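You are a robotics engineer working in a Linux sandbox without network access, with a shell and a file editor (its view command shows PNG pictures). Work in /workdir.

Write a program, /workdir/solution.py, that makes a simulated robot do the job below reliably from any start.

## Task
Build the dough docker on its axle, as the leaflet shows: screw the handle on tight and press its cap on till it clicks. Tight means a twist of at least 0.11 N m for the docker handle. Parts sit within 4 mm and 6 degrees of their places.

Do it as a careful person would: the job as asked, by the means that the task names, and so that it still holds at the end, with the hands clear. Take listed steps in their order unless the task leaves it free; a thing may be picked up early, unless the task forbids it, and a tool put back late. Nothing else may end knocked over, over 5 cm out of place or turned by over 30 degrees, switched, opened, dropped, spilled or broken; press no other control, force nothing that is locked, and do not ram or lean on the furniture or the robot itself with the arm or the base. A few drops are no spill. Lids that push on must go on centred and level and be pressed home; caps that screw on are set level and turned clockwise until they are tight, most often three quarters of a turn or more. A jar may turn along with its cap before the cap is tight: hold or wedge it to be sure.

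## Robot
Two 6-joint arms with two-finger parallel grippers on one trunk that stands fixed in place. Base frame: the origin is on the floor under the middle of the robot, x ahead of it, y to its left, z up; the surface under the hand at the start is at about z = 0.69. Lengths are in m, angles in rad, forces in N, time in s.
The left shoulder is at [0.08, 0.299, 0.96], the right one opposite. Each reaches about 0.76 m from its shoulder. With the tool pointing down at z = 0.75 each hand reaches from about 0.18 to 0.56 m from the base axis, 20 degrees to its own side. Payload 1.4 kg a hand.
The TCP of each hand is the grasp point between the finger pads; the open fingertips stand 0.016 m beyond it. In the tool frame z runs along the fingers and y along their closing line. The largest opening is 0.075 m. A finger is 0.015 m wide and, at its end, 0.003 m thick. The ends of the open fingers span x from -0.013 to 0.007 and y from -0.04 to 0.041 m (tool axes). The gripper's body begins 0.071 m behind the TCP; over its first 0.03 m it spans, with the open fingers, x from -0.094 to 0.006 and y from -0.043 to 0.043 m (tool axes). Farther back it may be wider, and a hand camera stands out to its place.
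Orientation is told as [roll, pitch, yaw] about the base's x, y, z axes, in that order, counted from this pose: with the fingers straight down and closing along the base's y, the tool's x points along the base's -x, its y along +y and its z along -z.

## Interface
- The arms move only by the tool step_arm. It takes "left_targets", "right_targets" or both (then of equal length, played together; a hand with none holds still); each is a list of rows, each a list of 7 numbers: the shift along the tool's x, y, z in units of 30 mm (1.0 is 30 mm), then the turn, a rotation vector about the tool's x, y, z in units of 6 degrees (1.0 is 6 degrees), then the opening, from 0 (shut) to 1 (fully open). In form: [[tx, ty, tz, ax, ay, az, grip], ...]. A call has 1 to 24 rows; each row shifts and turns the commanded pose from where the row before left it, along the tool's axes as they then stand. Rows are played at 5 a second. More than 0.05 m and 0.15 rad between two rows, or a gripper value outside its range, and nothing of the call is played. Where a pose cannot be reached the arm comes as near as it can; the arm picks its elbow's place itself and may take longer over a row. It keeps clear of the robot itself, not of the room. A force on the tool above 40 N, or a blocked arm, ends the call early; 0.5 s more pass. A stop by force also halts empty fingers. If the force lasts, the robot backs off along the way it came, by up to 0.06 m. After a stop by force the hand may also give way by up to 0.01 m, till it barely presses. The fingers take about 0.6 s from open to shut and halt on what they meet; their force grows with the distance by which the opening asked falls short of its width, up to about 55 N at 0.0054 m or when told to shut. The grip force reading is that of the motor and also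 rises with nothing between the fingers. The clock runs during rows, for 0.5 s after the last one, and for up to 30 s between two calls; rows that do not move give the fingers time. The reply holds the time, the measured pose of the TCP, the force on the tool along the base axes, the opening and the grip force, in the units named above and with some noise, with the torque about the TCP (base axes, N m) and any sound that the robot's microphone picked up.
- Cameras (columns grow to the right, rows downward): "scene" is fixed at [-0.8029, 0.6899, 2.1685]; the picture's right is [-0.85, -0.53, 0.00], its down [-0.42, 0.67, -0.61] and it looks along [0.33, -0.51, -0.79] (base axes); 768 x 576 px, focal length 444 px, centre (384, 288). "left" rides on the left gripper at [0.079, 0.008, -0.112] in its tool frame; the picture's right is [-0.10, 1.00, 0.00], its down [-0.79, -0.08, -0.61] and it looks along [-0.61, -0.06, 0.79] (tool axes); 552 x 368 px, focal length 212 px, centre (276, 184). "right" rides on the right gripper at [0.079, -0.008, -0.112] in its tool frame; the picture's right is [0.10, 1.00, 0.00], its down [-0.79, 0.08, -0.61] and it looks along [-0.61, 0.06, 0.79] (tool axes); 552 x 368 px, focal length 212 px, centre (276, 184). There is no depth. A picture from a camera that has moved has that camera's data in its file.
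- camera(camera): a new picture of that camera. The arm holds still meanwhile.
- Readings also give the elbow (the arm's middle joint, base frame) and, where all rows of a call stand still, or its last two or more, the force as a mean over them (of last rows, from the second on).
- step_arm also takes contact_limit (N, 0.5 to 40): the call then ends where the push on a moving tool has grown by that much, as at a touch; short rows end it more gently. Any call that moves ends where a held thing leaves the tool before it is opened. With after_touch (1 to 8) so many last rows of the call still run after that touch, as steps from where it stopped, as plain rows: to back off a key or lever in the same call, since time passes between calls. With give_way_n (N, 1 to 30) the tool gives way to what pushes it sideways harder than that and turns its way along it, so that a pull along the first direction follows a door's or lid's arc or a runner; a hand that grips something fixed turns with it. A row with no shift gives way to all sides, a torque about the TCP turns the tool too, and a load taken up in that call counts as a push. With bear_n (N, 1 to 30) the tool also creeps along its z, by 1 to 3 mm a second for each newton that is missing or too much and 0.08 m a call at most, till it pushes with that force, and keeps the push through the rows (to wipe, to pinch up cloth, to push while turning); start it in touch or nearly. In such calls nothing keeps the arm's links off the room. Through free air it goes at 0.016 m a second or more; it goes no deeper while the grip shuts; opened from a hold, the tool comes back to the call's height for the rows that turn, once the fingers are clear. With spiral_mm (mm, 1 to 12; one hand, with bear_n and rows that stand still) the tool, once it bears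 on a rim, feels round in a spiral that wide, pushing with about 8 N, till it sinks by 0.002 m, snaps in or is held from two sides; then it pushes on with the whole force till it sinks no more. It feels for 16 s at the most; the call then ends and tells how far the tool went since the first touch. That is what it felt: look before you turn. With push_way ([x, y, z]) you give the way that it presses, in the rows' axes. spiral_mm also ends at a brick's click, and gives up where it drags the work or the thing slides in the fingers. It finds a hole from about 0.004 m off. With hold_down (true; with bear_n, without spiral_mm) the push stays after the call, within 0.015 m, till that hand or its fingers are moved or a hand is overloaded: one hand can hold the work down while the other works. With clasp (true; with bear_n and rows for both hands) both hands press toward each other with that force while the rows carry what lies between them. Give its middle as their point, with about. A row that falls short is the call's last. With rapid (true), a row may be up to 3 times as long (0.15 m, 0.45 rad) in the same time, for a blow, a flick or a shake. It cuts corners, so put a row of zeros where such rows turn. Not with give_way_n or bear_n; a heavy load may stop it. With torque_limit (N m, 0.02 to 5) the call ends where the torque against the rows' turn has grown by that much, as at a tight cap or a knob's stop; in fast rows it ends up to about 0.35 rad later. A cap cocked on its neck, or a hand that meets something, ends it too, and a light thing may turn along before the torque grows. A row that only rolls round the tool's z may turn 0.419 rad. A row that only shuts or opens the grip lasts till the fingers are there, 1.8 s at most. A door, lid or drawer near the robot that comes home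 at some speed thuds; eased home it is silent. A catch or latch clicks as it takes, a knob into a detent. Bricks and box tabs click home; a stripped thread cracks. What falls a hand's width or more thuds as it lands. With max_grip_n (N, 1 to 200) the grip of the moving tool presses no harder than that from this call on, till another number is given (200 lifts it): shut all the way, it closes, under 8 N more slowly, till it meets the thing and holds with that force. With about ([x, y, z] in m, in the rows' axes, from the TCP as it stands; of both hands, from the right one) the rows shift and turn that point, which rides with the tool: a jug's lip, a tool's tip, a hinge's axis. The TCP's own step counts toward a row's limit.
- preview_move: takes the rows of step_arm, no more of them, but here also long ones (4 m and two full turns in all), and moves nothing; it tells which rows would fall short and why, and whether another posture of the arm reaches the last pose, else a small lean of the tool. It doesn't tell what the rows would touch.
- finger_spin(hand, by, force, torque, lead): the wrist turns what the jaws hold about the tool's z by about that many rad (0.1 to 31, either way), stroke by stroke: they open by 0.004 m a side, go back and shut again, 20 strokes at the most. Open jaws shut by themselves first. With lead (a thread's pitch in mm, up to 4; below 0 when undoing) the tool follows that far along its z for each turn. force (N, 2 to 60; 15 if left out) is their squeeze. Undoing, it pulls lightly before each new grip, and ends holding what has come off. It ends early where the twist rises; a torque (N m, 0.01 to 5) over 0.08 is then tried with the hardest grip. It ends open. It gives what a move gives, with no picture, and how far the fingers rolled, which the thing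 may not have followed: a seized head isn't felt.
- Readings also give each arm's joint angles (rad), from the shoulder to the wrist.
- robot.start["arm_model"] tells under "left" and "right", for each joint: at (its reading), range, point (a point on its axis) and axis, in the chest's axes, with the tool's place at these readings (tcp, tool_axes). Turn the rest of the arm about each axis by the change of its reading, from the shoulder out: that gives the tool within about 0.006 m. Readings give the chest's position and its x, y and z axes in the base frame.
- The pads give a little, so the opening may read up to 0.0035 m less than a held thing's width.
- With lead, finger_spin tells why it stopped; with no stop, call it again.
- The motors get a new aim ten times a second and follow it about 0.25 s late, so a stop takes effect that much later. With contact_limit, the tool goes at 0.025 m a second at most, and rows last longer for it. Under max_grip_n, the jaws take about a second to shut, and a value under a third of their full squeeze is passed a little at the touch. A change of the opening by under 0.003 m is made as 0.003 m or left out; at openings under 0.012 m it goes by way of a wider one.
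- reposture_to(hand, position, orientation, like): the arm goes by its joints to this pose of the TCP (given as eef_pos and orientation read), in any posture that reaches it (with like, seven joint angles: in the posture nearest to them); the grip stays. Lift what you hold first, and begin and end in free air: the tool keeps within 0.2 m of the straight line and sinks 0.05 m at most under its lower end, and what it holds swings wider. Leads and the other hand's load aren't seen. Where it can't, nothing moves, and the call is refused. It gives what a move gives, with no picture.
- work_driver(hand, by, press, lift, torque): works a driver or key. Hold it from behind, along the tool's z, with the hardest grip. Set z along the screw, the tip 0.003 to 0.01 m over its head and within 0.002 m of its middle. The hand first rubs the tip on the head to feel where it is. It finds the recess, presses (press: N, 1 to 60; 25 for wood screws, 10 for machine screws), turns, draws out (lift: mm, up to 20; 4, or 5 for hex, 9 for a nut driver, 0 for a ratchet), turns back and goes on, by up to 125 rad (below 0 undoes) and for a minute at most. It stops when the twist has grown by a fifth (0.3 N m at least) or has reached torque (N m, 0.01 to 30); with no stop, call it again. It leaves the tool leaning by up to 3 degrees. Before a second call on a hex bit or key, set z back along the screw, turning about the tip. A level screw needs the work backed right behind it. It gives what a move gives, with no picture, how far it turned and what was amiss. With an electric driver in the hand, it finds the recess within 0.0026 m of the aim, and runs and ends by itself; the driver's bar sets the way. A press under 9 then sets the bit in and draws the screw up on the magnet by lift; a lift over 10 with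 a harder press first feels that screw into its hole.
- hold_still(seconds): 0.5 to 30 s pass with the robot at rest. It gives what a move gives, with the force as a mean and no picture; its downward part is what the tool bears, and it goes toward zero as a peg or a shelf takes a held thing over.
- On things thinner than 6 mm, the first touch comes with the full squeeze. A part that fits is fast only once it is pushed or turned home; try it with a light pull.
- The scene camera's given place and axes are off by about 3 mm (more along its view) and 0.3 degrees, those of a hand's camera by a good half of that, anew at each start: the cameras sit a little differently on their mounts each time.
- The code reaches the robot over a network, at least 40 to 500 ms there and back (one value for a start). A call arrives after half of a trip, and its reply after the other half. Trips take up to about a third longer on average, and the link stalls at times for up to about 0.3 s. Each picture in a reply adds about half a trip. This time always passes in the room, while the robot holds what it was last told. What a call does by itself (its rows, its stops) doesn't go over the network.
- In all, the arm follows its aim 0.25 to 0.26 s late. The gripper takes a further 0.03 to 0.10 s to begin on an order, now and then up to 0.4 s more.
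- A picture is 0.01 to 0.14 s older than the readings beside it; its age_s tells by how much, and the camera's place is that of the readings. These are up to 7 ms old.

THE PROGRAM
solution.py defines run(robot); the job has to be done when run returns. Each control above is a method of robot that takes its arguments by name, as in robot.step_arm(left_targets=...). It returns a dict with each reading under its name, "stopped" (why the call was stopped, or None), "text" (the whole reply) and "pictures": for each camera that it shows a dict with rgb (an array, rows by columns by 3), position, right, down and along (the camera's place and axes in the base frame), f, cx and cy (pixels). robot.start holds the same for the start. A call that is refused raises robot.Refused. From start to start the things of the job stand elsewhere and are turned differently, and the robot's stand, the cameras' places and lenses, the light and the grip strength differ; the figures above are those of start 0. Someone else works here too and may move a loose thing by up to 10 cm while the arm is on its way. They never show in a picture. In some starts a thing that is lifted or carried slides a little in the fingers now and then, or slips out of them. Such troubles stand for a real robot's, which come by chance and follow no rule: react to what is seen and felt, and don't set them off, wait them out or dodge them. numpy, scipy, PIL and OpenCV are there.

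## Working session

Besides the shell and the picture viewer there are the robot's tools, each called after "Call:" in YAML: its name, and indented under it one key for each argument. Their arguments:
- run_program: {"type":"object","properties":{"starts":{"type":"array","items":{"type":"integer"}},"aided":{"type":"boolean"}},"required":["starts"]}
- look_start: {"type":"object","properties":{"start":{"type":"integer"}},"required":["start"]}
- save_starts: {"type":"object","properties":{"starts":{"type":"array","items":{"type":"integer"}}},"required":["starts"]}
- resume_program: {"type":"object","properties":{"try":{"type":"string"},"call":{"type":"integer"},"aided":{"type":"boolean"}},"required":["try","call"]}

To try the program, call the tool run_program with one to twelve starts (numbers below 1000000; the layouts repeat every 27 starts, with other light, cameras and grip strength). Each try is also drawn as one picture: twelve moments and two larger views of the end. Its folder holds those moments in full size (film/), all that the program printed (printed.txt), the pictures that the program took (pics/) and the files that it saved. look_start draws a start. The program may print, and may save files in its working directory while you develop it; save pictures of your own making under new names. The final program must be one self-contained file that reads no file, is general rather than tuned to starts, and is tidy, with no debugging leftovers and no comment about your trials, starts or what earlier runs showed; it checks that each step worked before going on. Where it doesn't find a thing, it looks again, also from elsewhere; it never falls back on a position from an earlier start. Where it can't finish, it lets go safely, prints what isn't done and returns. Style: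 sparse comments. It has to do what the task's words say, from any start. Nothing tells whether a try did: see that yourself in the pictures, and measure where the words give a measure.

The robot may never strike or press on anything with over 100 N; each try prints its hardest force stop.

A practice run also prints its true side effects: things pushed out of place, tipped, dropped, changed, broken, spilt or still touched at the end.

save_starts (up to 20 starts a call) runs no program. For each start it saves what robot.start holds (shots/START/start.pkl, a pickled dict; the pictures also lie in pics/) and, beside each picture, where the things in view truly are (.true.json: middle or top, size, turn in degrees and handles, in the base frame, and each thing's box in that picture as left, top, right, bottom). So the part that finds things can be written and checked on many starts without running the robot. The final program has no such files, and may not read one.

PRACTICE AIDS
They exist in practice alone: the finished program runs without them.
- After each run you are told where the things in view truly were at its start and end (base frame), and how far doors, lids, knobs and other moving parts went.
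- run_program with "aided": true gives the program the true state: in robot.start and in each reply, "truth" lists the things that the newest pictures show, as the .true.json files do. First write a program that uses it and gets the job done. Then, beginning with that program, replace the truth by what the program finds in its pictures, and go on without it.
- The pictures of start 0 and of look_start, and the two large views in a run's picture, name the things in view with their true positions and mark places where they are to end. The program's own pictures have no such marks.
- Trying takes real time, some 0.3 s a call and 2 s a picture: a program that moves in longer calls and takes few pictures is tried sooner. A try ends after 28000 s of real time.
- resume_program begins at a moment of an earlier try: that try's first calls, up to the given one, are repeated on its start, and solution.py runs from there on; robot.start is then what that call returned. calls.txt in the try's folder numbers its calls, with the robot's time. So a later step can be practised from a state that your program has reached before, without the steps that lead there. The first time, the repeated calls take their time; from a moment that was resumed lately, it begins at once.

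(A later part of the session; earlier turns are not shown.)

View /tmp/lay.png

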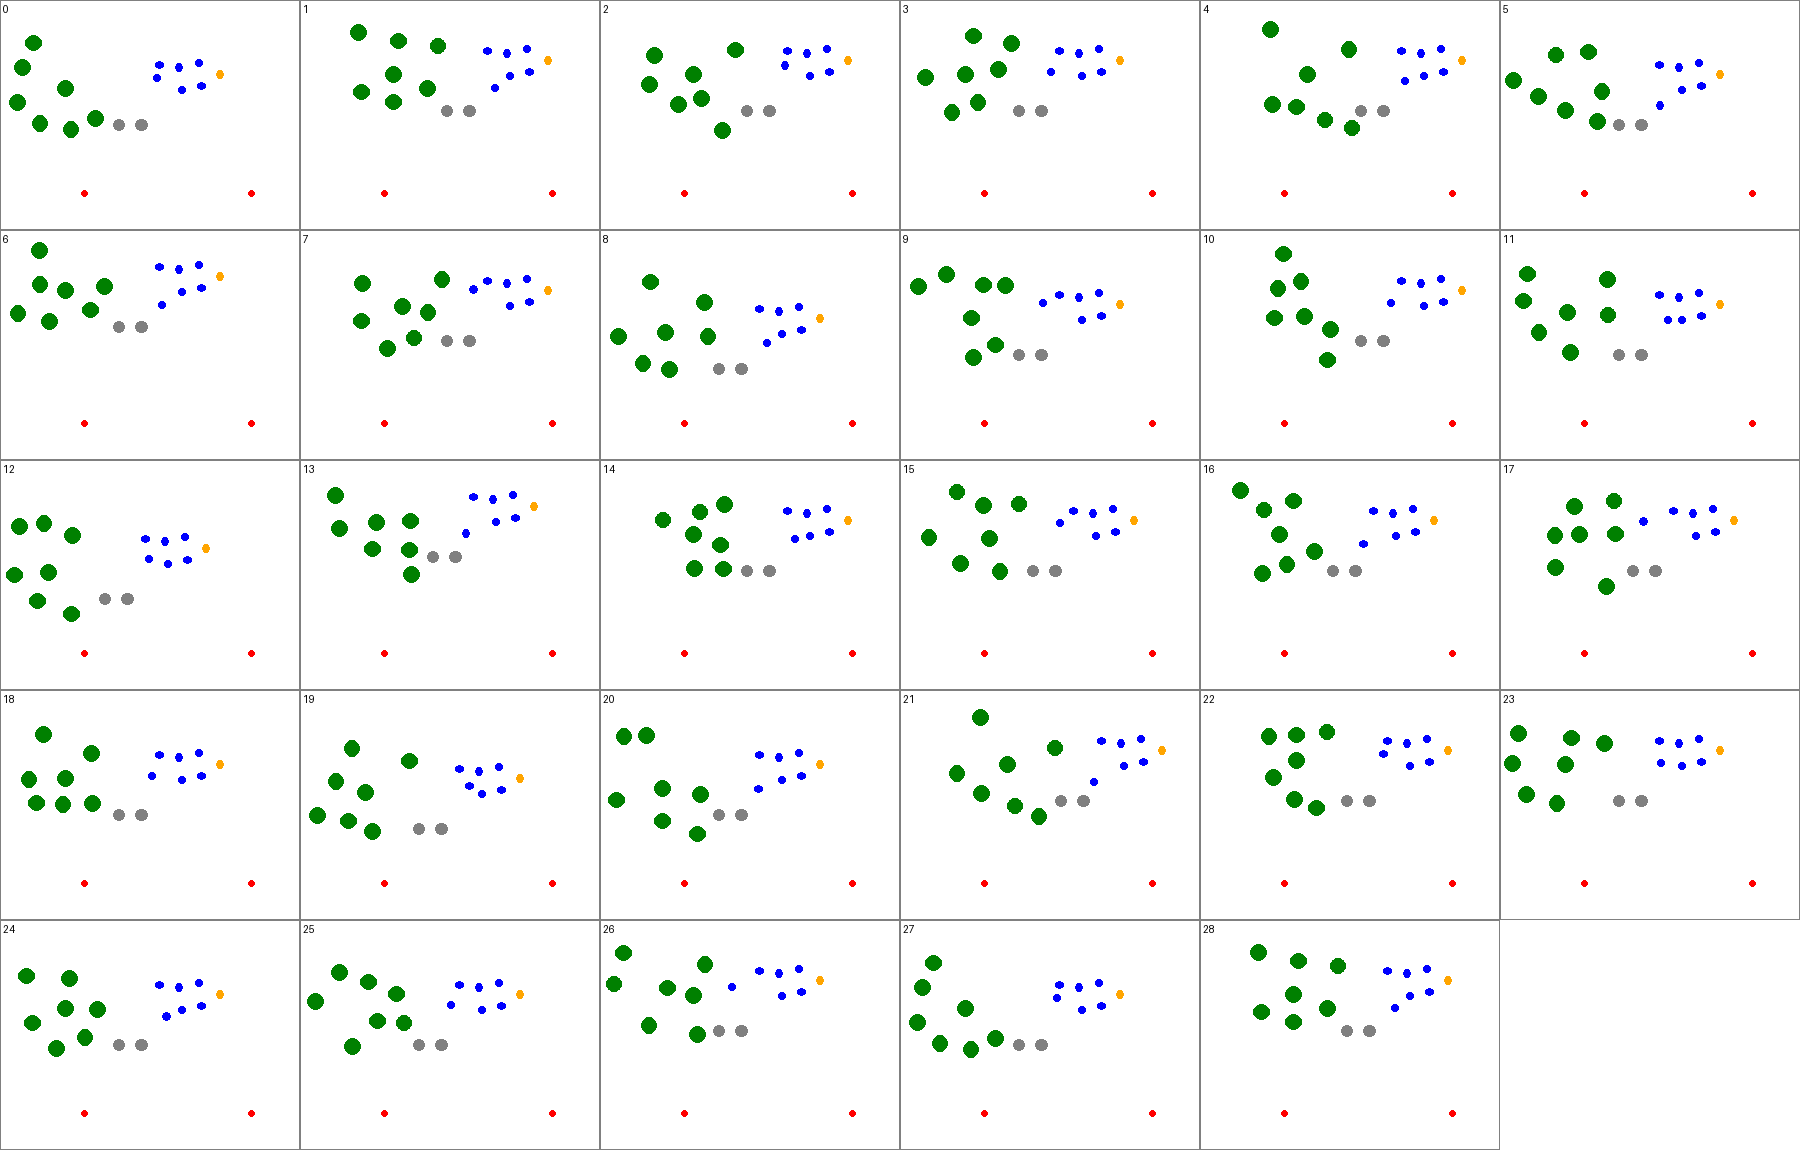

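View /tmp/sc.png

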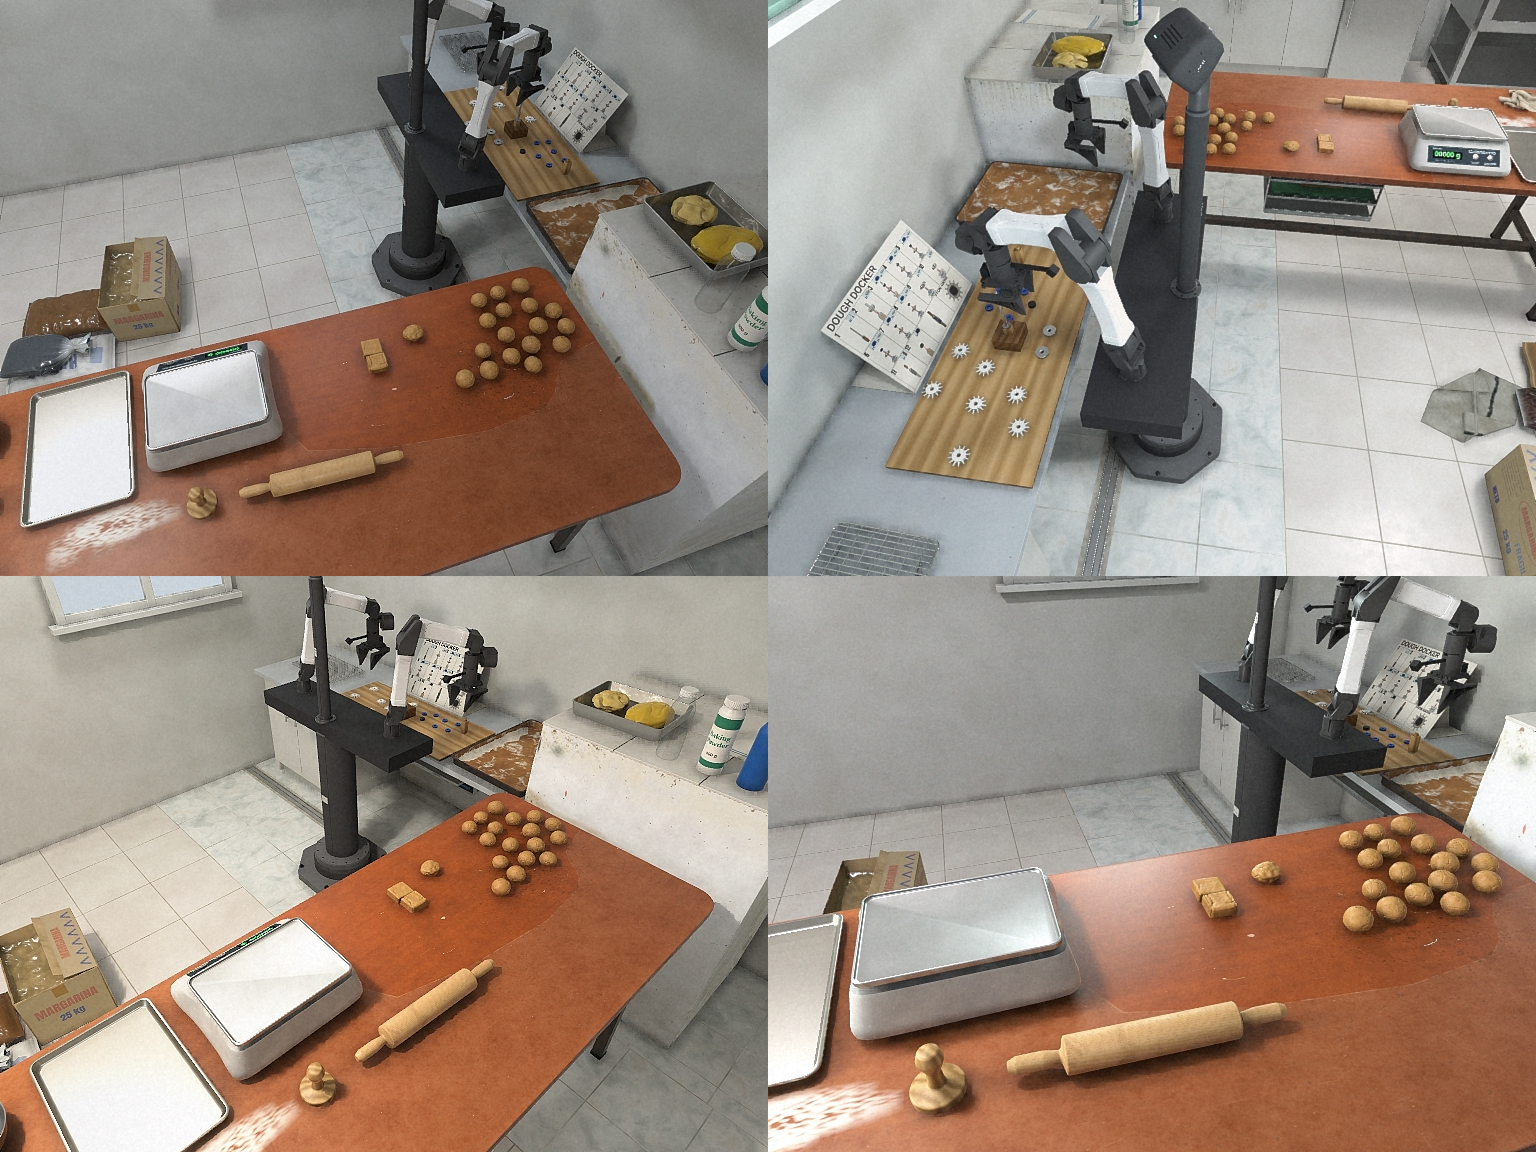

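```bash
mkdir -p /workdir/dev; cd /workdir/dev; cat > lib0.py <<'E'
import numpy as np, cv2, pickle
from scipy.spatial.transform import Rotation as Rot
R0 = np.diag([-1., 1., -1.])
def rpy_to_R(o): return Rot.from_euler('xyz', o).as_matrix() @ R0
def R_to_rpy(R): return Rot.from_matrix(R @ R0.T).as_euler('xyz')
def rv(v): return Rot.from_rotvec(v).as_matrix()
def logR(R): return Rot.from_matrix(R).as_rotvec()
def tool(yaw=0, lean=0, roll=0):
    return rv([0,0,yaw]) @ rv([0,-lean,0]) @ R0 @ rv([0,0,roll])
class Kin:
    def __init__(s, start, side):
        m = start['arm_model'][side]
        k = [0,1,3,4,5,6]
        s.at = np.array(m['at'])[k]; s.lim = np.array(m['range'])[k]
        C = np.array(start['chest axes']).T; c = np.array(start['chest position'])
        s.pt = np.array(m['point'])[k] @ C.T + c
        s.ax = np.array(m['axis'])[k] @ C.T; s.ax /= np.linalg.norm(s.ax,axis=1)[:,None]
        s.p = C @ np.array(m['tcp']) + c
        s.R = C @ np.array(m['tool_axes']).T
    def fk(s, q, jac=False):
        R = np.eye(3); t = np.zeros(3); P=[]; A=[]
        for i in range(6):
            P.append(R @ s.pt[i] + t); A.append(R @ s.ax[i])
            Ri = cv2.Rodrigues(s.ax[i]*(q[i]-s.at[i]))[0]
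            t = R @ (s.pt[i] - Ri @ s.pt[i]) + t; R = R @ Ri
        p = R @ s.p + t
        if jac:
            P=np.array(P);A=np.array(A)
            return p, R @ s.R, np.vstack([np.cross(A, p-P).T, A.T]), P
        return p, R @ s.R
    def ik(s, p, R, q=None, margin=0.03):
        q = s.at.copy() if q is None else np.array(q,float)
        for _ in range(60):
            pp, RR, J, _ = s.fk(q, True)
            e = np.r_[p-pp, 0.2*cv2.Rodrigues(R @ RR.T)[0].ravel()]
            if np.linalg.norm(e) < 1e-4: break
            J[3:] *= 0.2
            dq = J.T @ np.linalg.solve(J @ J.T + 1e-4*np.eye(6), e)
            dq *= min(1, 0.4/np.abs(dq).max())
            q = np.clip(q+dq, s.lim[:,0]+margin, s.lim[:,1]-margin)
        return q, np.linalg.norm(e)
class Arm:
    def __init__(s, robot, side):
        s.robot=robot; s.side=side; s.kin=Kin(robot.start, side); s.read(robot.start); s.grip=1.0
        s.cp, s.cR = s.p.copy(), s.R.copy()
    def read(s, r):
        s.r=r; s.p=np.array(r[s.side+'_eef_pos']); s.R=rpy_to_R(r[s.side+'_orientation'])
        s.q=np.array(r[s.side+'_joint angles'])[[0,1,3,4,5,6]]; s.w=r[s.side+'_width']
        s.F=np.array(r[s.side+'_contact_force'])
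    def rows(s, p0,R0_,p,R,grip,step=0.03,astep=0.12,n=None):
        w=logR(R0_.T@R)
        n=n or max(1,int(np.ceil(max(np.linalg.norm(p-p0)/step,np.linalg.norm(w)/astep))))
        out=[];Rc=R0_
        for i in range(n):
            out.append([*(Rc.T@(p-p0)/n/0.03),*(w/n/np.radians(6)),grip]); Rc=Rc@rv(w/n)
        return [[float(x) for x in r] for r in out]
    def play(s, rows, **kw):
        for i in range(0,len(rows),24):
            s.read(s.robot.step_arm(**{s.side+'_targets':rows[i:i+24]},**kw))
            if s.r['stopped']: print('STOPPED',s.r['stopped']); break
        return s.r
    def go(s,p,R,grip=None,step=0.03,**kw):
        if grip is not None: s.grip=grip
        p=np.array(p,float)
        s.play(s.rows(s.cp,s.cR,p,R,s.grip,step),**kw); s.cp,s.cR=p,R
        print(s.side,'go',p.round(4),'err',(1000*(s.p-p)).round(1),np.degrees(logR(s.R@R.T)).round(2),'F',s.F,'q',s.q,'t',s.r['clock'])
    def pic(s):
        r=s.robot.camera(camera=s.side); return r['pictures'][s.side]
E
cat > e1.py <<'E'
def run(robot):
    L=Arm(robot,'left'); R=Arm(robot,'right')
    L.go([0.36,0.28,1.02],tool(0,0.3))
    print(L.r['text'], L.r.keys(), L.r['pictures'].keys())
    L.go([0.36,0.28,1.02],tool(0,0.3))
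    L.go([0.36,0.28,1.02],tool(0,0.3))
    L.go([0.52,0.28,1.05],tool(-0.2,0.9))
    r=robot.camera(camera='left'); print(r['text'], r.keys())
    L.go([0.60,0.24,1.03],tool(-0.1,0.9))
    L.pic()
    L.go([0.62,0.26,0.93],tool(-0.1,0.8))
    L.pic()
    L.go([0.60,0.27,0.85],tool(-0.2,0.7))
    L.pic()
    L.go([0.55,0.28,1.05],tool(-0.1,0.9))
    L.go([0.36,0.33,1.0],tool(0,0.1))
    R.go([0.40,-0.05,1.03],tool(0.4,0.6))
    R.go([0.58,0.04,1.05],tool(0.4,0.9)); R.pic()
    R.go([0.61,0.05,0.95],tool(0.4,0.9)); R.pic()
    R.go([0.59,0.04,0.85],tool(0.4,0.8)); R.pic()
    robot.camera(camera='scene')
E
cat lib0.py e1.py > ../solution.py
python3 - <<'E'
import sys; sys.path.insert(0,'/workdir/dev')
from lib0 import *
s=pickle.load(open('/workdir/shots/0/start.pkl','rb'))
def ray(c,u,v):
    d=c['along']+c['right']*(u-c['cx'])/c['f']+c['down']*(v-c['cy'])/c['f']; return c['position'],d/np.linalg.norm(d)
def tri(rs):
    A=sum(np.eye(3)-np.outer(d,d) for o,d in rs); b=sum((np.eye(3)-np.outer(d,d))@o for o,d in rs); return np.linalg.solve(A,b)
L,R=s['pictures']['left'],s['pictures']['right']
print('top',tri([ray(L,145,205),ray(R,412,240)]),'base',tri([ray(L,188,135),ray(R,372,175)]))
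for u,v in [(128,343),(315,189)]:
    o,d=ray(L,u,v); print(o+d*(0.7-o[2])/d[2])
o,d=ray(R,258,212); print(o+d*(0.7-o[2])/d[2])
print('leaf top right',tri([ray(L,128,343),ray(R,265,330)]))
K=Kin(s,'left'); print(K.fk(K.at)); print(K.ik(np.array([0.6,0.24,1.03]),tool(-.1,.9)))
E
```

```text
top [0.40211477 0.14498128 0.92272235] base [0.3975606  0.14266574 0.77457308]
[ 1.55999338 -0.6776073   0.7       ]
[0.58721386 0.34935952 0.7       ]
[ 0.60670501 -0.06745197  0.7       ]
leaf top right [ 0.69889029 -0.0294248   0.94905567]
(array([0.34681508, 0.28766128, 0.9681    ]), array([[-9.9969084e-01,  2.3299880e-02,  4.6003200e-03],
       [ 2.3299880e-02,  9.9969084e-01,  7.9816000e-04],
       [-4.5000000e-03,  9.0000000e-04, -1.0000000e+00]]))
(array([0.11289067, 0.43223061, 1.32278452, 0.48659375, 1.58129912,
       0.00828181]), np.float64(4.697123309070057e-06))
```

Call:
run_program:
  starts: [0]
  aided: true

```text
start 0: the program ran to its end; ended at 22 s after 21 calls; force stops 0; side effects: none; picture: runs/003_start0/film.png
truly, at the start (base frame, m): end flange middle [0.304, 0.175, 0.706], turned -90.0 degrees; pin wheel middle [0.328, 0.259, 0.706], turned 154.0 degrees; spacer ring middle [0.519, 0.03, 0.706], turned -56.0 degrees; pin wheel middle [0.384, 0.538, 0.706], turned -97.0 degrees; spacer ring middle [0.509, -0.04, 0.706], turned -22.0 degrees; pin wheel middle [0.508, 0.52, 0.706], turned 39.0 degrees; spacer ring middle [0.524, -0.11, 0.706], turned 12.0 degrees; pin wheel middle [0.597, 0.481, 0.706], turned 92.0 degrees; spacer ring middle [0.471, 0.04, 0.706], turned 120.0 degrees; pin wheel middle [0.434, 0.365, 0.706], turned 63.0 degrees; spacer ring middle [0.429, -0.05, 0.706], turned 80.0 degrees; pin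 wheel middle [0.31, 0.457, 0.706], turned -11.0 degrees; spacer ring middle [0.444, -0.12, 0.706], turned 114.0 degrees; pin wheel middle [0.288, 0.346, 0.706], turned -82.0 degrees; end flange middle [0.304, 0.095, 0.706], turned 148.0 degrees; docker handle middle [0.484, -0.185, 0.737], turned -90.0 degrees
truly, at the end (base frame, m): pin wheel middle [0.328, 0.259, 0.706], turned 154.0 degrees; pin wheel middle [0.384, 0.538, 0.706], turned -97.0 degrees; pin wheel middle [0.508, 0.52, 0.706], turned 39.0 degrees; pin wheel middle [0.597, 0.481, 0.706], turned 92.0 degrees; pin wheel middle [0.434, 0.365, 0.706], turned 63.0 degrees; pin wheel middle [0.31, 0.457, 0.706], turned -11.0 degrees; pin wheel middle [0.288, 0.346, 0.706], turned -82.0 degrees; end flange middle [0.304, 0.095, 0.706], turned 148.0 degrees; docker handle middle [0.484, -0.185, 0.737], turned -90.0 degrees; handle cap middle [0.343, 0.026, 0.708], turned -108.0 degrees; docker leaflet middle [0.71, 0.14, 0.823], turned -90.0 degrees; long wooden board middle [0.409, 0.14, 0.718], turned -90.0 degrees
0.3, 1.5, -0.5]
right_ft_torque: [-0.04, -0.06, -0.02]
right_width: 0.075
right_grip_force: 0.1
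right_joint angles: [0.778, 0.312, 0.0, 1.417, 1.41, 1.583, 0.766]
right_elbow: [0.132, -0.2289, 1.211]
left joints allow a turn about the tool's z of: [2.269, -2.094]
chest position: [-0.0001, 0.0001, 0.96]
chest axes: [[1.0, 0.0, 0.0], [0.0, 1.0, 0.0], [0.0, 0.0, 1.0]] dict_keys(['stopped', 'text', 'clock', 'left_eef_pos', 'left_orientation', 'left_contact_force', 'left_ft_torque', 'left_width', 'left_grip_force', 'left_joint angles', 'left_elbow', 'right_eef_pos', 'right_orientation', 'right_contact_force', 'right_ft_torque', 'right_width', 'right_grip_force', 'right_joint angles', 'right_elbow', "left joints allow a turn about the tool's z of", 'chest position', 'chest axes', 'truth', 'pictures']) dict_keys([])
left go [0.36 0.28 1.02] err [-1.3 -0.2 -1.6] [-0.27  1.43 -0.71] F [0.2 0.  0.5] q [0.065 0.026 1.634 1.206 1.581 0.052] t 2.2
left go [0.36 0.28 1.02] err [-1.3 -0.2 -1.6] [-0.27  1.43 -0.71] F [ 0.7 -0.2  1.6] q [0.065 0.026 1.634 1.206 1.581 0.052] t 3.1
left go [0.52 0.28 1.05] err [-8.3 -1.3  4.8] [-0.13  1.48  1.4 ] F [ 0.  -0.3 -0.2] q [ 0.009  0.099  1.63   0.545  1.44  -0.103] t 5.0
taken dict_keys(['stopped', 'text', 'taken', 'truth', 'pictures'])
left go [0.6  0.24 1.03] err [-7.  -0.9 -7.3] [ 0.32  1.23 -1.55] F [-2.3 -0.4 -1.3] q [ 0.112  0.421  1.354  0.489  1.562 -0.012] t 6.7
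left go [0.62 0.26 0.93] err [-3.   1.4  7.8] [-0.2  -0.04  1.11] F [-0.2  0.6  0.4] q [ 0.066  0.593  1.386  0.361  1.557 -0.009] t 8.4
left go [0.6  0.27 0.85] err [-2.4  2.7  8.8] [0.04 0.23 1.49] F [-0.2 -0.3  0.9] q [ 0.031  0.675  1.52   0.255  1.478 -0.11 ] t 9.9
left go [0.55 0.28 1.05] err [  6.3  -3.  -11.8] [ 0.35 -0.1  -1.21] F [-0.1  0.2 -0.8] q [ 0.03   0.244  1.543  0.454  1.503 -0.061] t 12.3
left go [0.36 0.33 1.  ] err [12.8 -6.3 -2.9] [-0.9  -1.49  0.41] F [ 2.8 -0.3  0. ] q [-0.079  0.215  1.504  1.299  1.546 -0.07 ] t 14.4
right go [ 0.4  -0.05  1.03] err [-8.8  3.7 -9.7] [-0.33  2.84 -0.7 ] F [2.2 1.7 1.4] q [0.684 0.234 1.45  0.923 1.714 0.262] t 16.3
right go [0.58 0.04 1.05] err [-2.5  7.  12.8] [ 2.86 -2.13  0.35] F [ 0.5  0.  -1. ] q [0.621 0.969 0.307 0.922 1.726 0.15 ] t 18.4
right go [0.61 0.05 0.95] err [-5.6  0.3 21.1] [ 0.95 -0.54 -0.23] F [-0.4 -0.4  1.5] q [0.602 0.97  0.667 0.6   1.728 0.136] t 20.1
right go [0.59 0.04 0.85] err [-1.4  1.  16.5] [-0.1  -0.67  0.03] F [0.2 0.2 0.4] q [0.604 0.979 1.002 0.363 1.721 0.136] t 21.9
```

```bash
cd /workdir; ls runs/003_start0 runs/003_start0/*/; cat runs/003_start0/calls.txt; head -c 1500 runs/003_start0/printed.txt; cat > dev/mont.py <<'E'
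import sys
from PIL import Image, ImageDraw
out=sys.argv[1]; cols=int(sys.argv[2]); sc=float(sys.argv[3]); fs=sys.argv[4:]
crop=None
if ',' in fs[0]: crop=tuple(map(int,fs[0].split(','))); fs=fs[1:]
rot=False
if fs[0]=='rot': rot=True; fs=fs[1:]
ims=[Image.open(f).convert('RGB') for f in fs]
if crop: ims=[i.crop(crop) for i in ims]
if rot: ims=[i.rotate(180) for i in ims]
ims=[i.resize((int(i.width*sc),int(i.height*sc)),Image.BICUBIC) for i in ims]
w=max(i.width for i in ims);h=max(i.height for i in ims)
W=Image.new('RGB',(w*cols,h*((len(ims)+cols-1)//cols)))
D=ImageDraw.Draw(W)
for k,i in enumerate(ims):
    W.paste(i,((k%cols)*w,(k//cols)*h)); D.text(((k%cols)*w+3,(k//cols)*h+3),fs[k].split('/')[-1],fill='yellow')
W.save(out)
E
python3 dev/mont.py /tmp/a.png 2 1.6 rot $(ls runs/003_start0/pics/*{left,right}.png | grep -v 000_)
```

```text
runs/003_start0:
calls.txt
film
film.png
pics
printed.txt
solution.py

runs/003_start0/film/:
00_0s.png
01_0s.png
02_5s.png
03_5s.png
04_12s.png
05_12s.png
06_18s.png
07_18s.png
08_22s.png
09_22s.png
10_22s.png
11_22s.png

runs/003_start0/pics/:
000_left.json
000_left.png
000_right.json
000_right.png
000_scene.json
000_scene.png
005_left.json
005_left.png
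008_left.json
008_left.png
010_left.json
010_left.png
012_left.json
012_left.png
019_right.json
019_right.png
021_right.json
021_right.png
023_right.json
023_right.png
024_scene.json
024_scene.png
1 1.4 s step_arm
2 2.2 s step_arm
3 3.1 s step_arm
4 5.0 s step_arm
5 5.2 s camera
6 6.7 s step_arm
7 6.9 s camera
8 8.4 s step_arm
9 8.6 s camera
10 9.9 s step_arm
11 10.1 s camera
12 12.3 s step_arm
13 14.4 s step_arm
14 16.3 s step_arm
15 18.4 s step_arm
16 18.6 s camera
17 20.1 s step_arm
18 20.3 s camera
19 21.9 s step_arm
20 22.0 s camera
21 22.3 s camera
left go [0.36 0.28 1.02] err [-2.7  0.1 -1.6] [-0.21  1.78 -0.69] F [2.1 0.3 0.3] q [0.065 0.026 1.634 1.213 1.581 0.052] t 1.4
clock: 1.4
left_eef_pos: [0.3573, 0.2801, 1.0184]
left_orientation: [-0.004, -0.269, -0.011]
left_contact_force: [2.1, 0.3, 0.3]
left_ft_torque: [-0.04, 0.05, -0.03]
left_width: 0.075
left_grip_force: 0.0
left_joint angles: [0.065, 0.026, 0.0, 1.634, 1.213, 1.581, 0.052]
left_elbow: [0.0871, 0.298, 1.2241]
right_eef_pos: [0.2689, -0.0538, 0.9909]
right_orientation: [-0.007, -0.01, 0.014]
right_contact_force: [-0.3, 1.5, -0.5]
right_ft_torque: [-0.04, -0.06, -0.02]
right_width: 0.075
right_grip_force: 0.1
right_joint angles: [0.778, 0.312, 0.0, 1.417, 1.41, 1.583, 0.766]
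right_elbow: [0.132, -0.2289, 1.211]
left joints allow a turn about the tool's z of: [2.269, -2.094]
chest position: [-0.0001, 0.0001, 0.96]
chest axes: [[1.0, 0.0, 0.0], [0.0, 1.0, 0.0], [0.0, 0.0, 1.0]] dict_keys(['stopped', 'text', 'clock', 'left_eef_pos', 'left_orientation', 'left_contact_force', 'left_ft_torque', 'left_width', 'left_grip_force', 'left_joint angles', 'left_elbow', 'right_eef_pos', 'right_orientation', 'right_contact_force', 'right_ft_torque', 'right_width', 'right_grip_force', 'right_joint angles', 'right_elbow', "left joints allow a turn about the tool's z of", 'chest position', 'chest axes', 'truth', 'pictures']) dict_keys([])
left go [0.36 0.28 1.02] err [-1.3 -0.2 -1.6] [-0.27  1.43 -0.71] F [0.2 0.  0.5] q [0.065 0.026 1.634 1.206 1.581 0.052] t 2.2
left go [
```

View /tmp/a.png

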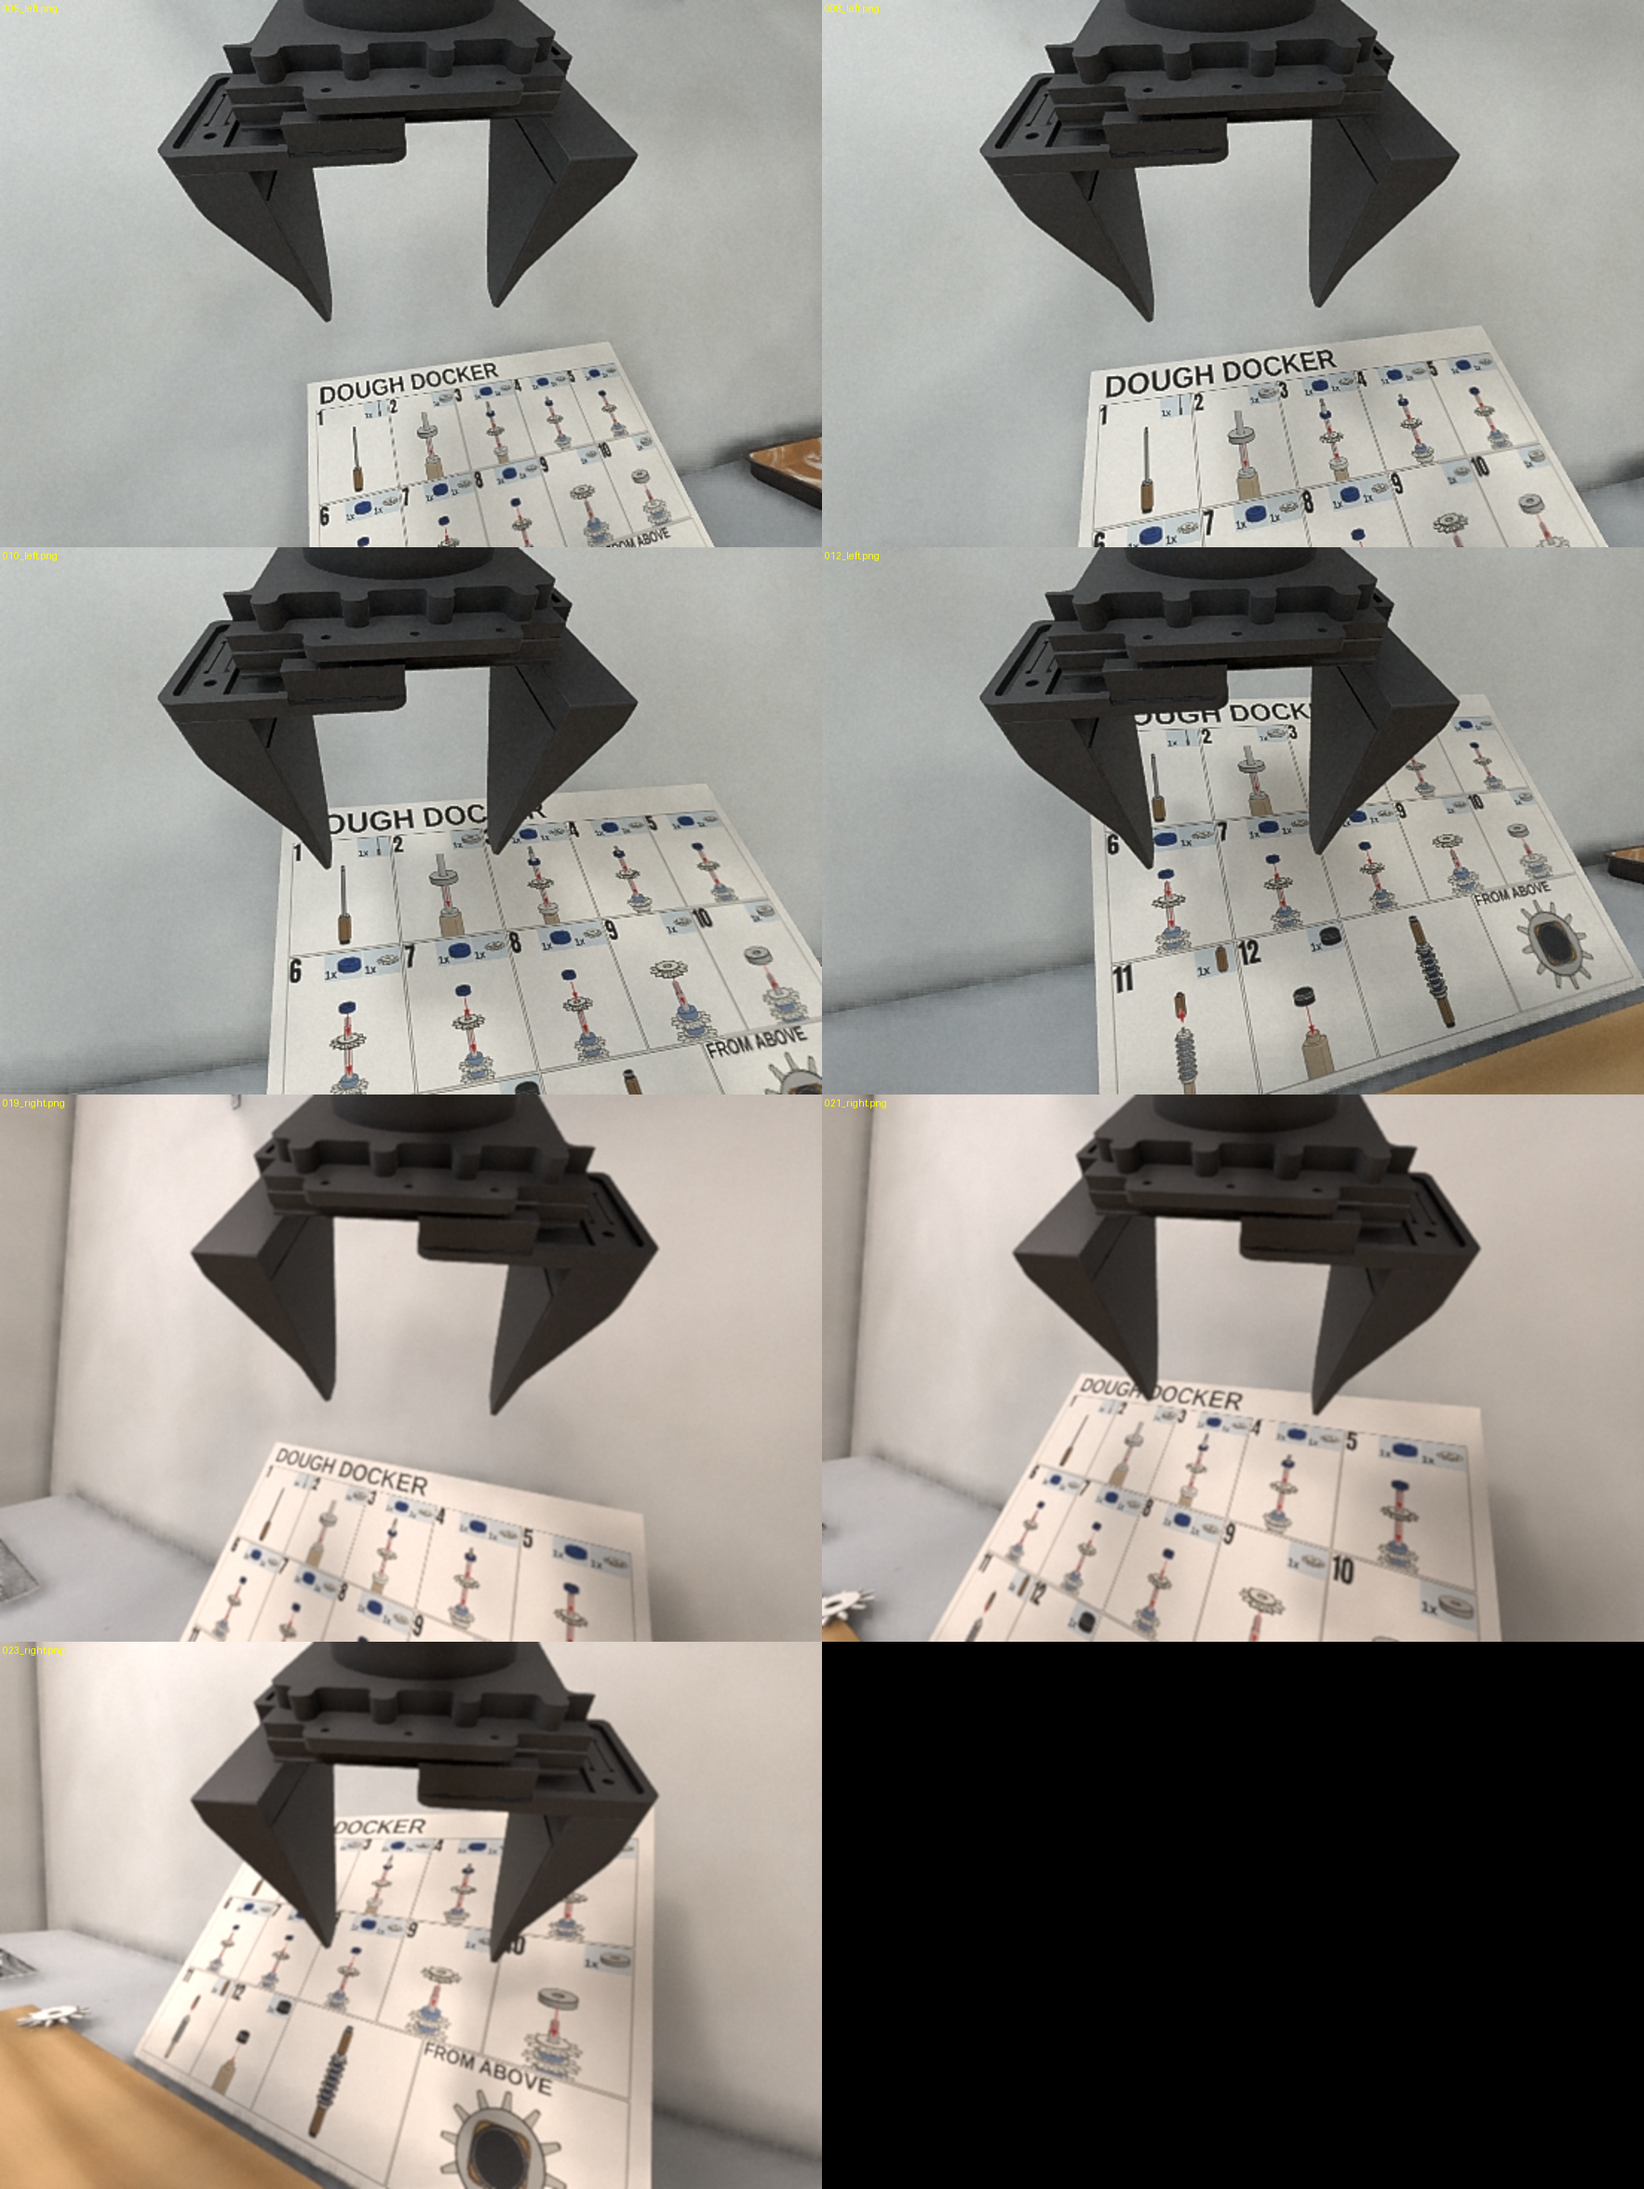

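```bash
cd /workdir/dev; cat > e2.py <<'E'
def truth(r):
    for t in r.get('truth',[]) if isinstance(r.get('truth'),list) else [r.get('truth')]:
        if not isinstance(t,dict) or t.get('name') not in ('pin wheel','spacer ring','end flange'): print('   T',t)
def run(robot):
    L=Arm(robot,'left'); R=Arm(robot,'right')
    def pic(A):
        r=robot.camera(camera=A.side); truth(r)
    L.go([0.36,0.29,1.0],tool(0,0.3))
    L.go([0.434,0.365,0.74],tool(0,0)); pic(L)
    L.go([0.47,0.365,0.73],tool(0,0)); pic(L)
    L.go([0.64,0.24,0.82],tool(-0.2,0.6)); pic(L)
    L.go([0.63,0.22,0.77],tool(-0.3,0.5)); pic(L)
    L.go([0.5,0.33,0.85],tool(-0.5,0.5))
    L.go([0.42,0.22,0.83],tool(-1.2,0.9)); pic(L)
    L.go([0.43,0.16,0.96],tool(-0.6,0.7)); pic(L)
    L.go([0.42,0.14,0.945],tool(-0.4,0.0)); pic(L)
    L.go([0.36,0.33,1.0],tool(0,0.1))
    R.go([0.35,0.02,0.78],tool(0.8,0)); pic(R)
    R.go([0.36,0.04,0.735],tool(0.8,0)); pic(R)
    R.go([0.36,0.0,0.78],tool(0.8,0))
    R.go([0.445,-0.04,0.735],tool(0.5,0)); pic(R)
    R.go([0.445,-0.04,0.82],tool(0.5,0))
    R.go([0.50,-0.18,0.82],tool(0.3,0)); pic(R)
    R.go([0.51,-0.18,0.81],tool(0.3,0.7)); pic(R)
    R.go([0.51,-0.18,0.9],tool(0.3,0.7))
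    R.go([0.62,0.05,0.82],tool(0.4,0.7)); pic(R)
    R.go([0.61,0.06,0.77],tool(0.4,0.6)); pic(R)
    robot.camera(camera='scene')
E
cat lib0.py e2.py > ../solution.py
```

```text
(no output)
```

Call:
run_program:
  starts: [0]
  aided: true

```text
start 0: the program ran to its end; ended at 39 s after 35 calls; force stops 0; side effects: none; picture: runs/004_start0/film.png
truly, at the start (base frame, m): end flange middle [0.304, 0.175, 0.706], turned -90.0 degrees; pin wheel middle [0.328, 0.259, 0.706], turned 154.0 degrees; spacer ring middle [0.519, 0.03, 0.706], turned -56.0 degrees; pin wheel middle [0.384, 0.538, 0.706], turned -97.0 degrees; spacer ring middle [0.509, -0.04, 0.706], turned -22.0 degrees; pin wheel middle [0.508, 0.52, 0.706], turned 39.0 degrees; spacer ring middle [0.524, -0.11, 0.706], turned 12.0 degrees; pin wheel middle [0.597, 0.481, 0.706], turned 92.0 degrees; spacer ring middle [0.471, 0.04, 0.706], turned 120.0 degrees; pin wheel middle [0.434, 0.365, 0.706], turned 63.0 degrees; spacer ring middle [0.429, -0.05, 0.706], turned 80.0 degrees; pin wheel middle [0.31, 0.457, 0.706], turned -11.0 degrees; spacer ring middle [0.444, -0.12, 0.706], turned 114.0 degrees; pin wheel middle [0.288, 0.346, 0.706], turned -82.0 degrees; end flange middle [0.304, 0.095, 0.706], turned 148.0 degrees; docker handle middle [0.484, -0.185, 0.737], turned -90.0 degrees
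truly, at the end (base frame, m): pin wheel middle [0.328, 0.259, 0.706], turned 154.0 degrees; spacer ring middle [0.519, 0.03, 0.706], turned -56.0 degrees; pin wheel middle [0.384, 0.538, 0.706], turned -97.0 degrees; spacer ring middle [0.509, -0.04, 0.706], turned -22.0 degrees; pin wheel middle [0.508, 0.52, 0.706], turned 39.0 degrees; spacer ring middle [0.524, -0.11, 0.706], turned 12.0 degrees; pin wheel middle [0.597, 0.481, 0.706], turned 92.0 degrees; spacer ring middle [0.471, 0.04, 0.706], turned 120.0 degrees; pin wheel middle [0.434, 0.365, 0.706], turned 63.0 degrees; spacer ring middle [0.429, -0.05, 0.706], turned 80.0 degrees; pin wheel middle [0.31, 0.457, 0.706], turned -11.0 degrees; spacer ring middle [0.444, -0.12, 0.706], turned 114.0 degrees; pin wheel middle [0.288, 0.346, 0.706], turned -82.0 degrees; end flange middle [0.304, 0.095, 0.706], turned 148.0 degrees; docker handle middle [0.484, -0.185, 0.737], turned -90.0 degrees; handle cap middle [0.343, 0.026, 0.708], turned -108.0 degrees
7 1.232 0.955 1.58  0.003] t 26.2
right go [ 0.445 -0.04   0.735] err [3.6 2.8 4.4] [ 0.48 -1.44  1.26] F [-2.4 -2.3  0.4] q [0.59  1.199 0.915 1.002 1.578 0.07 ] t 27.7
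   T {'name': 'docker handle', 'centre': [0.484, -0.185, 0.737], 'size': [0.027, 0.027, 0.07], 'yaw': -90.0, 'tilt': 0, 'foot_top_z': [0.702, 0.772]}
   T {'name': 'handle cap', 'centre': [0.343, 0.026, 0.708], 'size': [0.026, 0.026, 0.012], 'yaw': -108.0, 'tilt': 0, 'foot_top_z': [0.702, 0.714]}
right go [ 0.445 -0.04   0.82 ] err [ -1.   -2.6 -17.1] [-0.6   0.26  0.75] F [-0.4 -0.3  0.1] q [0.586 1.122 0.815 1.213 1.578 0.073] t 29.2
right go [ 0.5  -0.18  0.82] err [ -7.9  -2.3 -13.9] [-1.23  1.9  -0.9 ] F [-0.5 -1.4 -0.6] q [ 0.271  1.073  0.902  1.204  1.581 -0.014] t 31.1
   T {'name': 'docker handle', 'centre': [0.484, -0.185, 0.737], 'size': [0.027, 0.027, 0.07], 'yaw': -90.0, 'tilt': 0, 'foot_top_z': [0.702, 0.772]}
   T {'name': 'handle cap', 'centre': [0.343, 0.026, 0.708], 'size': [0.026, 0.026, 0.012], 'yaw': -108.0, 'tilt': 0, 'foot_top_z': [0.702, 0.714]}
right go [ 0.51 -0.18  0.81] err [-15.9  -2.3 -19.4] [-1.45  5.07 -0.45] F [ 1.8  0.4 -1.4] q [ 0.26   0.567  1.981 -0.014  1.553 -0.024] t 33.3
   T {'name': 'docker handle', 'centre': [0.484, -0.185, 0.737], 'size': [0.027, 0.027, 0.07], 'yaw': -90.0, 'tilt': 0, 'foot_top_z': [0.702, 0.772]}
   T {'name': 'handle cap', 'centre': [0.343, 0.026, 0.708], 'size': [0.026, 0.026, 0.012], 'yaw': -108.0, 'tilt': 0, 'foot_top_z': [0.702, 0.714]}
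right go [ 0.51 -0.18  0.9 ] err [ 4.8  2.3 -4.6] [ 0.23 -1.19 -0.51] F [0.2 0.2 0.3] q [ 0.258  0.367  1.859  0.195  1.552 -0.026] t 34.8
right go [0.62 0.05 0.82] err [ 1.2 -7.7 18.4] [ 1.49 -2.29  0.59] F [-0.2  0.1  0.4] q [0.565 1.328 0.398 0.675 1.67  0.119] t 37.4
   T {'name': 'docker handle', 'centre': [0.484, -0.185, 0.737], 'size': [0.027, 0.027, 0.07], 'yaw': -90.0, 'tilt': 0, 'foot_top_z': [0.702, 0.772]}
   T {'name': 'handle cap', 'centre': [0.343, 0.026, 0.708], 'size': [0.026, 0.026, 0.012], 'yaw': -108.0, 'tilt': 0, 'foot_top_z': [0.702, 0.714]}
right go [0.61 0.06 0.77] err [  6.8 -20.5  55.4] [ 2.65 -5.78  0.25] F [-1.8 -1.3  0.4] q [0.565 1.372 0.342 0.723 1.672 0.124] t 38.5
   T {'name': 'docker handle', 'centre': [0.484, -0.185, 0.737], 'size': [0.027, 0.027, 0.07], 'yaw': -90.0, 'tilt': 0, 'foot_top_z': [0.702, 0.772]}
   T {'name': 'handle cap', 'centre': [0.343, 0.026, 0.708], 'size': [0.026, 0.026, 0.012], 'yaw': -108.0, 'tilt': 0, 'foot_top_z': [0.702, 0.714]}
```

```bash
cd /workdir; grep -v "^   T" runs/004_start0/printed.txt; grep "^   T" runs/004_start0/printed.txt | sort -u;  python3 dev/mont.py /tmp/a.png 2 1.6 rot $(ls runs/004_start0/pics/*left.png | grep -v 000_);python3 dev/mont.py /tmp/b.png 2 1.6 rot $(ls runs/004_start0/pics/*right.png | grep -v 000_)
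```

```text
left go [0.36 0.29 1.  ] err [-3.2 -2.   1.5] [-0.09  1.66 -1.12] F [ 2.5 -0.2  1. ] q [0.04  0.014 1.714 1.143 1.574 0.019] t 1.2
left go [0.434 0.365 0.74 ] err [-5.3 -4.2  4.2] [-0.    0.8   0.57] F [-2.9 -0.7 -0.1] q [-0.147  0.85   1.6    0.705  1.574 -0.134] t 3.9
left go [0.47  0.365 0.73 ] err [8.1 2.5 5.6] [ 0.41 -2.    0.29] F [-1.4 -0.7  0.2] q [-0.145  0.99   1.351  0.764  1.573 -0.138] t 5.3
left go [0.64 0.24 0.82] err [-7.4  0.9 -4.7] [ 1.1   1.99 -0.42] F [-2.1 -0.3  0.2] q [ 0.096  0.99   1.073  0.518  1.522 -0.101] t 7.8
left go [0.63 0.22 0.77] err [1.8 1.2 3.8] [ 0.17 -0.65  1.68] F [-3.7 -0.7  0.3] q [ 0.129  1.114  0.983  0.538  1.508 -0.127] t 9.2
left go [0.5  0.33 0.85] err [ 5.9  2.3 -4.3] [ 0.6  -0.38  1.93] F [ 1.6  0.7 -0.3] q [-0.12   0.525  1.731  0.45   1.311 -0.532] t 11.5
left go [0.42 0.22 0.83] err [ -5.2   6.7 -10. ] [1.23 3.72 2.13] F [ 1.8  0.1 -0.5] q [-0.056  0.374  2.199  0.232  0.768 -1.049] t 13.6
left go [0.43 0.16 0.96] err [ -1.1  -1.5 -10.8] [ 0.02  0.41 -1.62] F [-0.3  0.5 -1.7] q [ 0.305  0.056  1.997  0.421  1.363 -0.248] t 15.9
left go [0.42  0.14  0.945] err [ 0.5 -1.5  3.3] [-1.33 -1.05 -0.7 ] F [-3.7  1.2 -1. ] q [0.415 0.658 1.07  1.388 1.557 0.002] t 18.7
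left go [0.36 0.33 1.  ] err [ 2.6  1.1 -3.9] [0.22 0.35 1.23] F [1.8 0.2 1.7] q [-0.094  0.206  1.522  1.321  1.567 -0.073] t 21.0
right go [0.35 0.02 0.78] err [ -4.7 -10.5   3.2] [-1.25  0.45 -2.51] F [-2.4 -2.  -0.6] q [0.822 0.949 1.23  0.983 1.581 0.066] t 23.3
right go [0.36  0.04  0.735] err [-2.8 -9.1  2.2] [-1.22  0.31 -0.74] F [-1.9 -2.  -0.5] q [0.838 1.136 1.058 0.967 1.58  0.051] t 24.6
right go [0.36 0.   0.78] err [-2.6 -0.8 -9.8] [-1.3   0.56 -0.74] F [ 1.7  2.5 -1.1] q [0.791 0.977 1.232 0.955 1.58  0.003] t 26.2
right go [ 0.445 -0.04   0.735] err [3.6 2.8 4.4] [ 0.48 -1.44  1.26] F [-2.4 -2.3  0.4] q [0.59  1.199 0.915 1.002 1.578 0.07 ] t 27.7
right go [ 0.445 -0.04   0.82 ] err [ -1.   -2.6 -17.1] [-0.6   0.26  0.75] F [-0.4 -0.3  0.1] q [0.586 1.122 0.815 1.213 1.578 0.073] t 29.2
right go [ 0.5  -0.18  0.82] err [ -7.9  -2.3 -13.9] [-1.23  1.9  -0.9 ] F [-0.5 -1.4 -0.6] q [ 0.271  1.073  0.902  1.204  1.581 -0.014] t 31.1
right go [ 0.51 -0.18  0.81] err [-15.9  -2.3 -19.4] [-1.45  5.07 -0.45] F [ 1.8  0.4 -1.4] q [ 0.26   0.567  1.981 -0.014  1.553 -0.024] t 33.3
right go [ 0.51 -0.18  0.9 ] err [ 4.8  2.3 -4.6] [ 0.23 -1.19 -0.51] F [0.2 0.2 0.3] q [ 0.258  0.367  1.859  0.195  1.552 -0.026] t 34.8
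right go [0.62 0.05 0.82] err [ 1.2 -7.7 18.4] [ 1.49 -2.29  0.59] F [-0.2  0.1  0.4] q [0.565 1.328 0.398 0.675 1.67  0.119] t 37.4
right go [0.61 0.06 0.77] err [  6.8 -20.5  55.4] [ 2.65 -5.78  0.25] F [-1.8 -1.3  0.4] q [0.565 1.372 0.342 0.723 1.672 0.124] t 38.5
   T {'name': 'docker handle', 'centre': [0.484, -0.185, 0.737], 'size': [0.027, 0.027, 0.07], 'yaw': -90.0, 'tilt': 0, 'foot_top_z': [0.702, 0.772]}
   T {'name': 'handle cap', 'centre': [0.343, 0.026, 0.708], 'size': [0.026, 0.026, 0.012], 'yaw': -108.0, 'tilt': 0, 'foot_top_z': [0.702, 0.714]}
```

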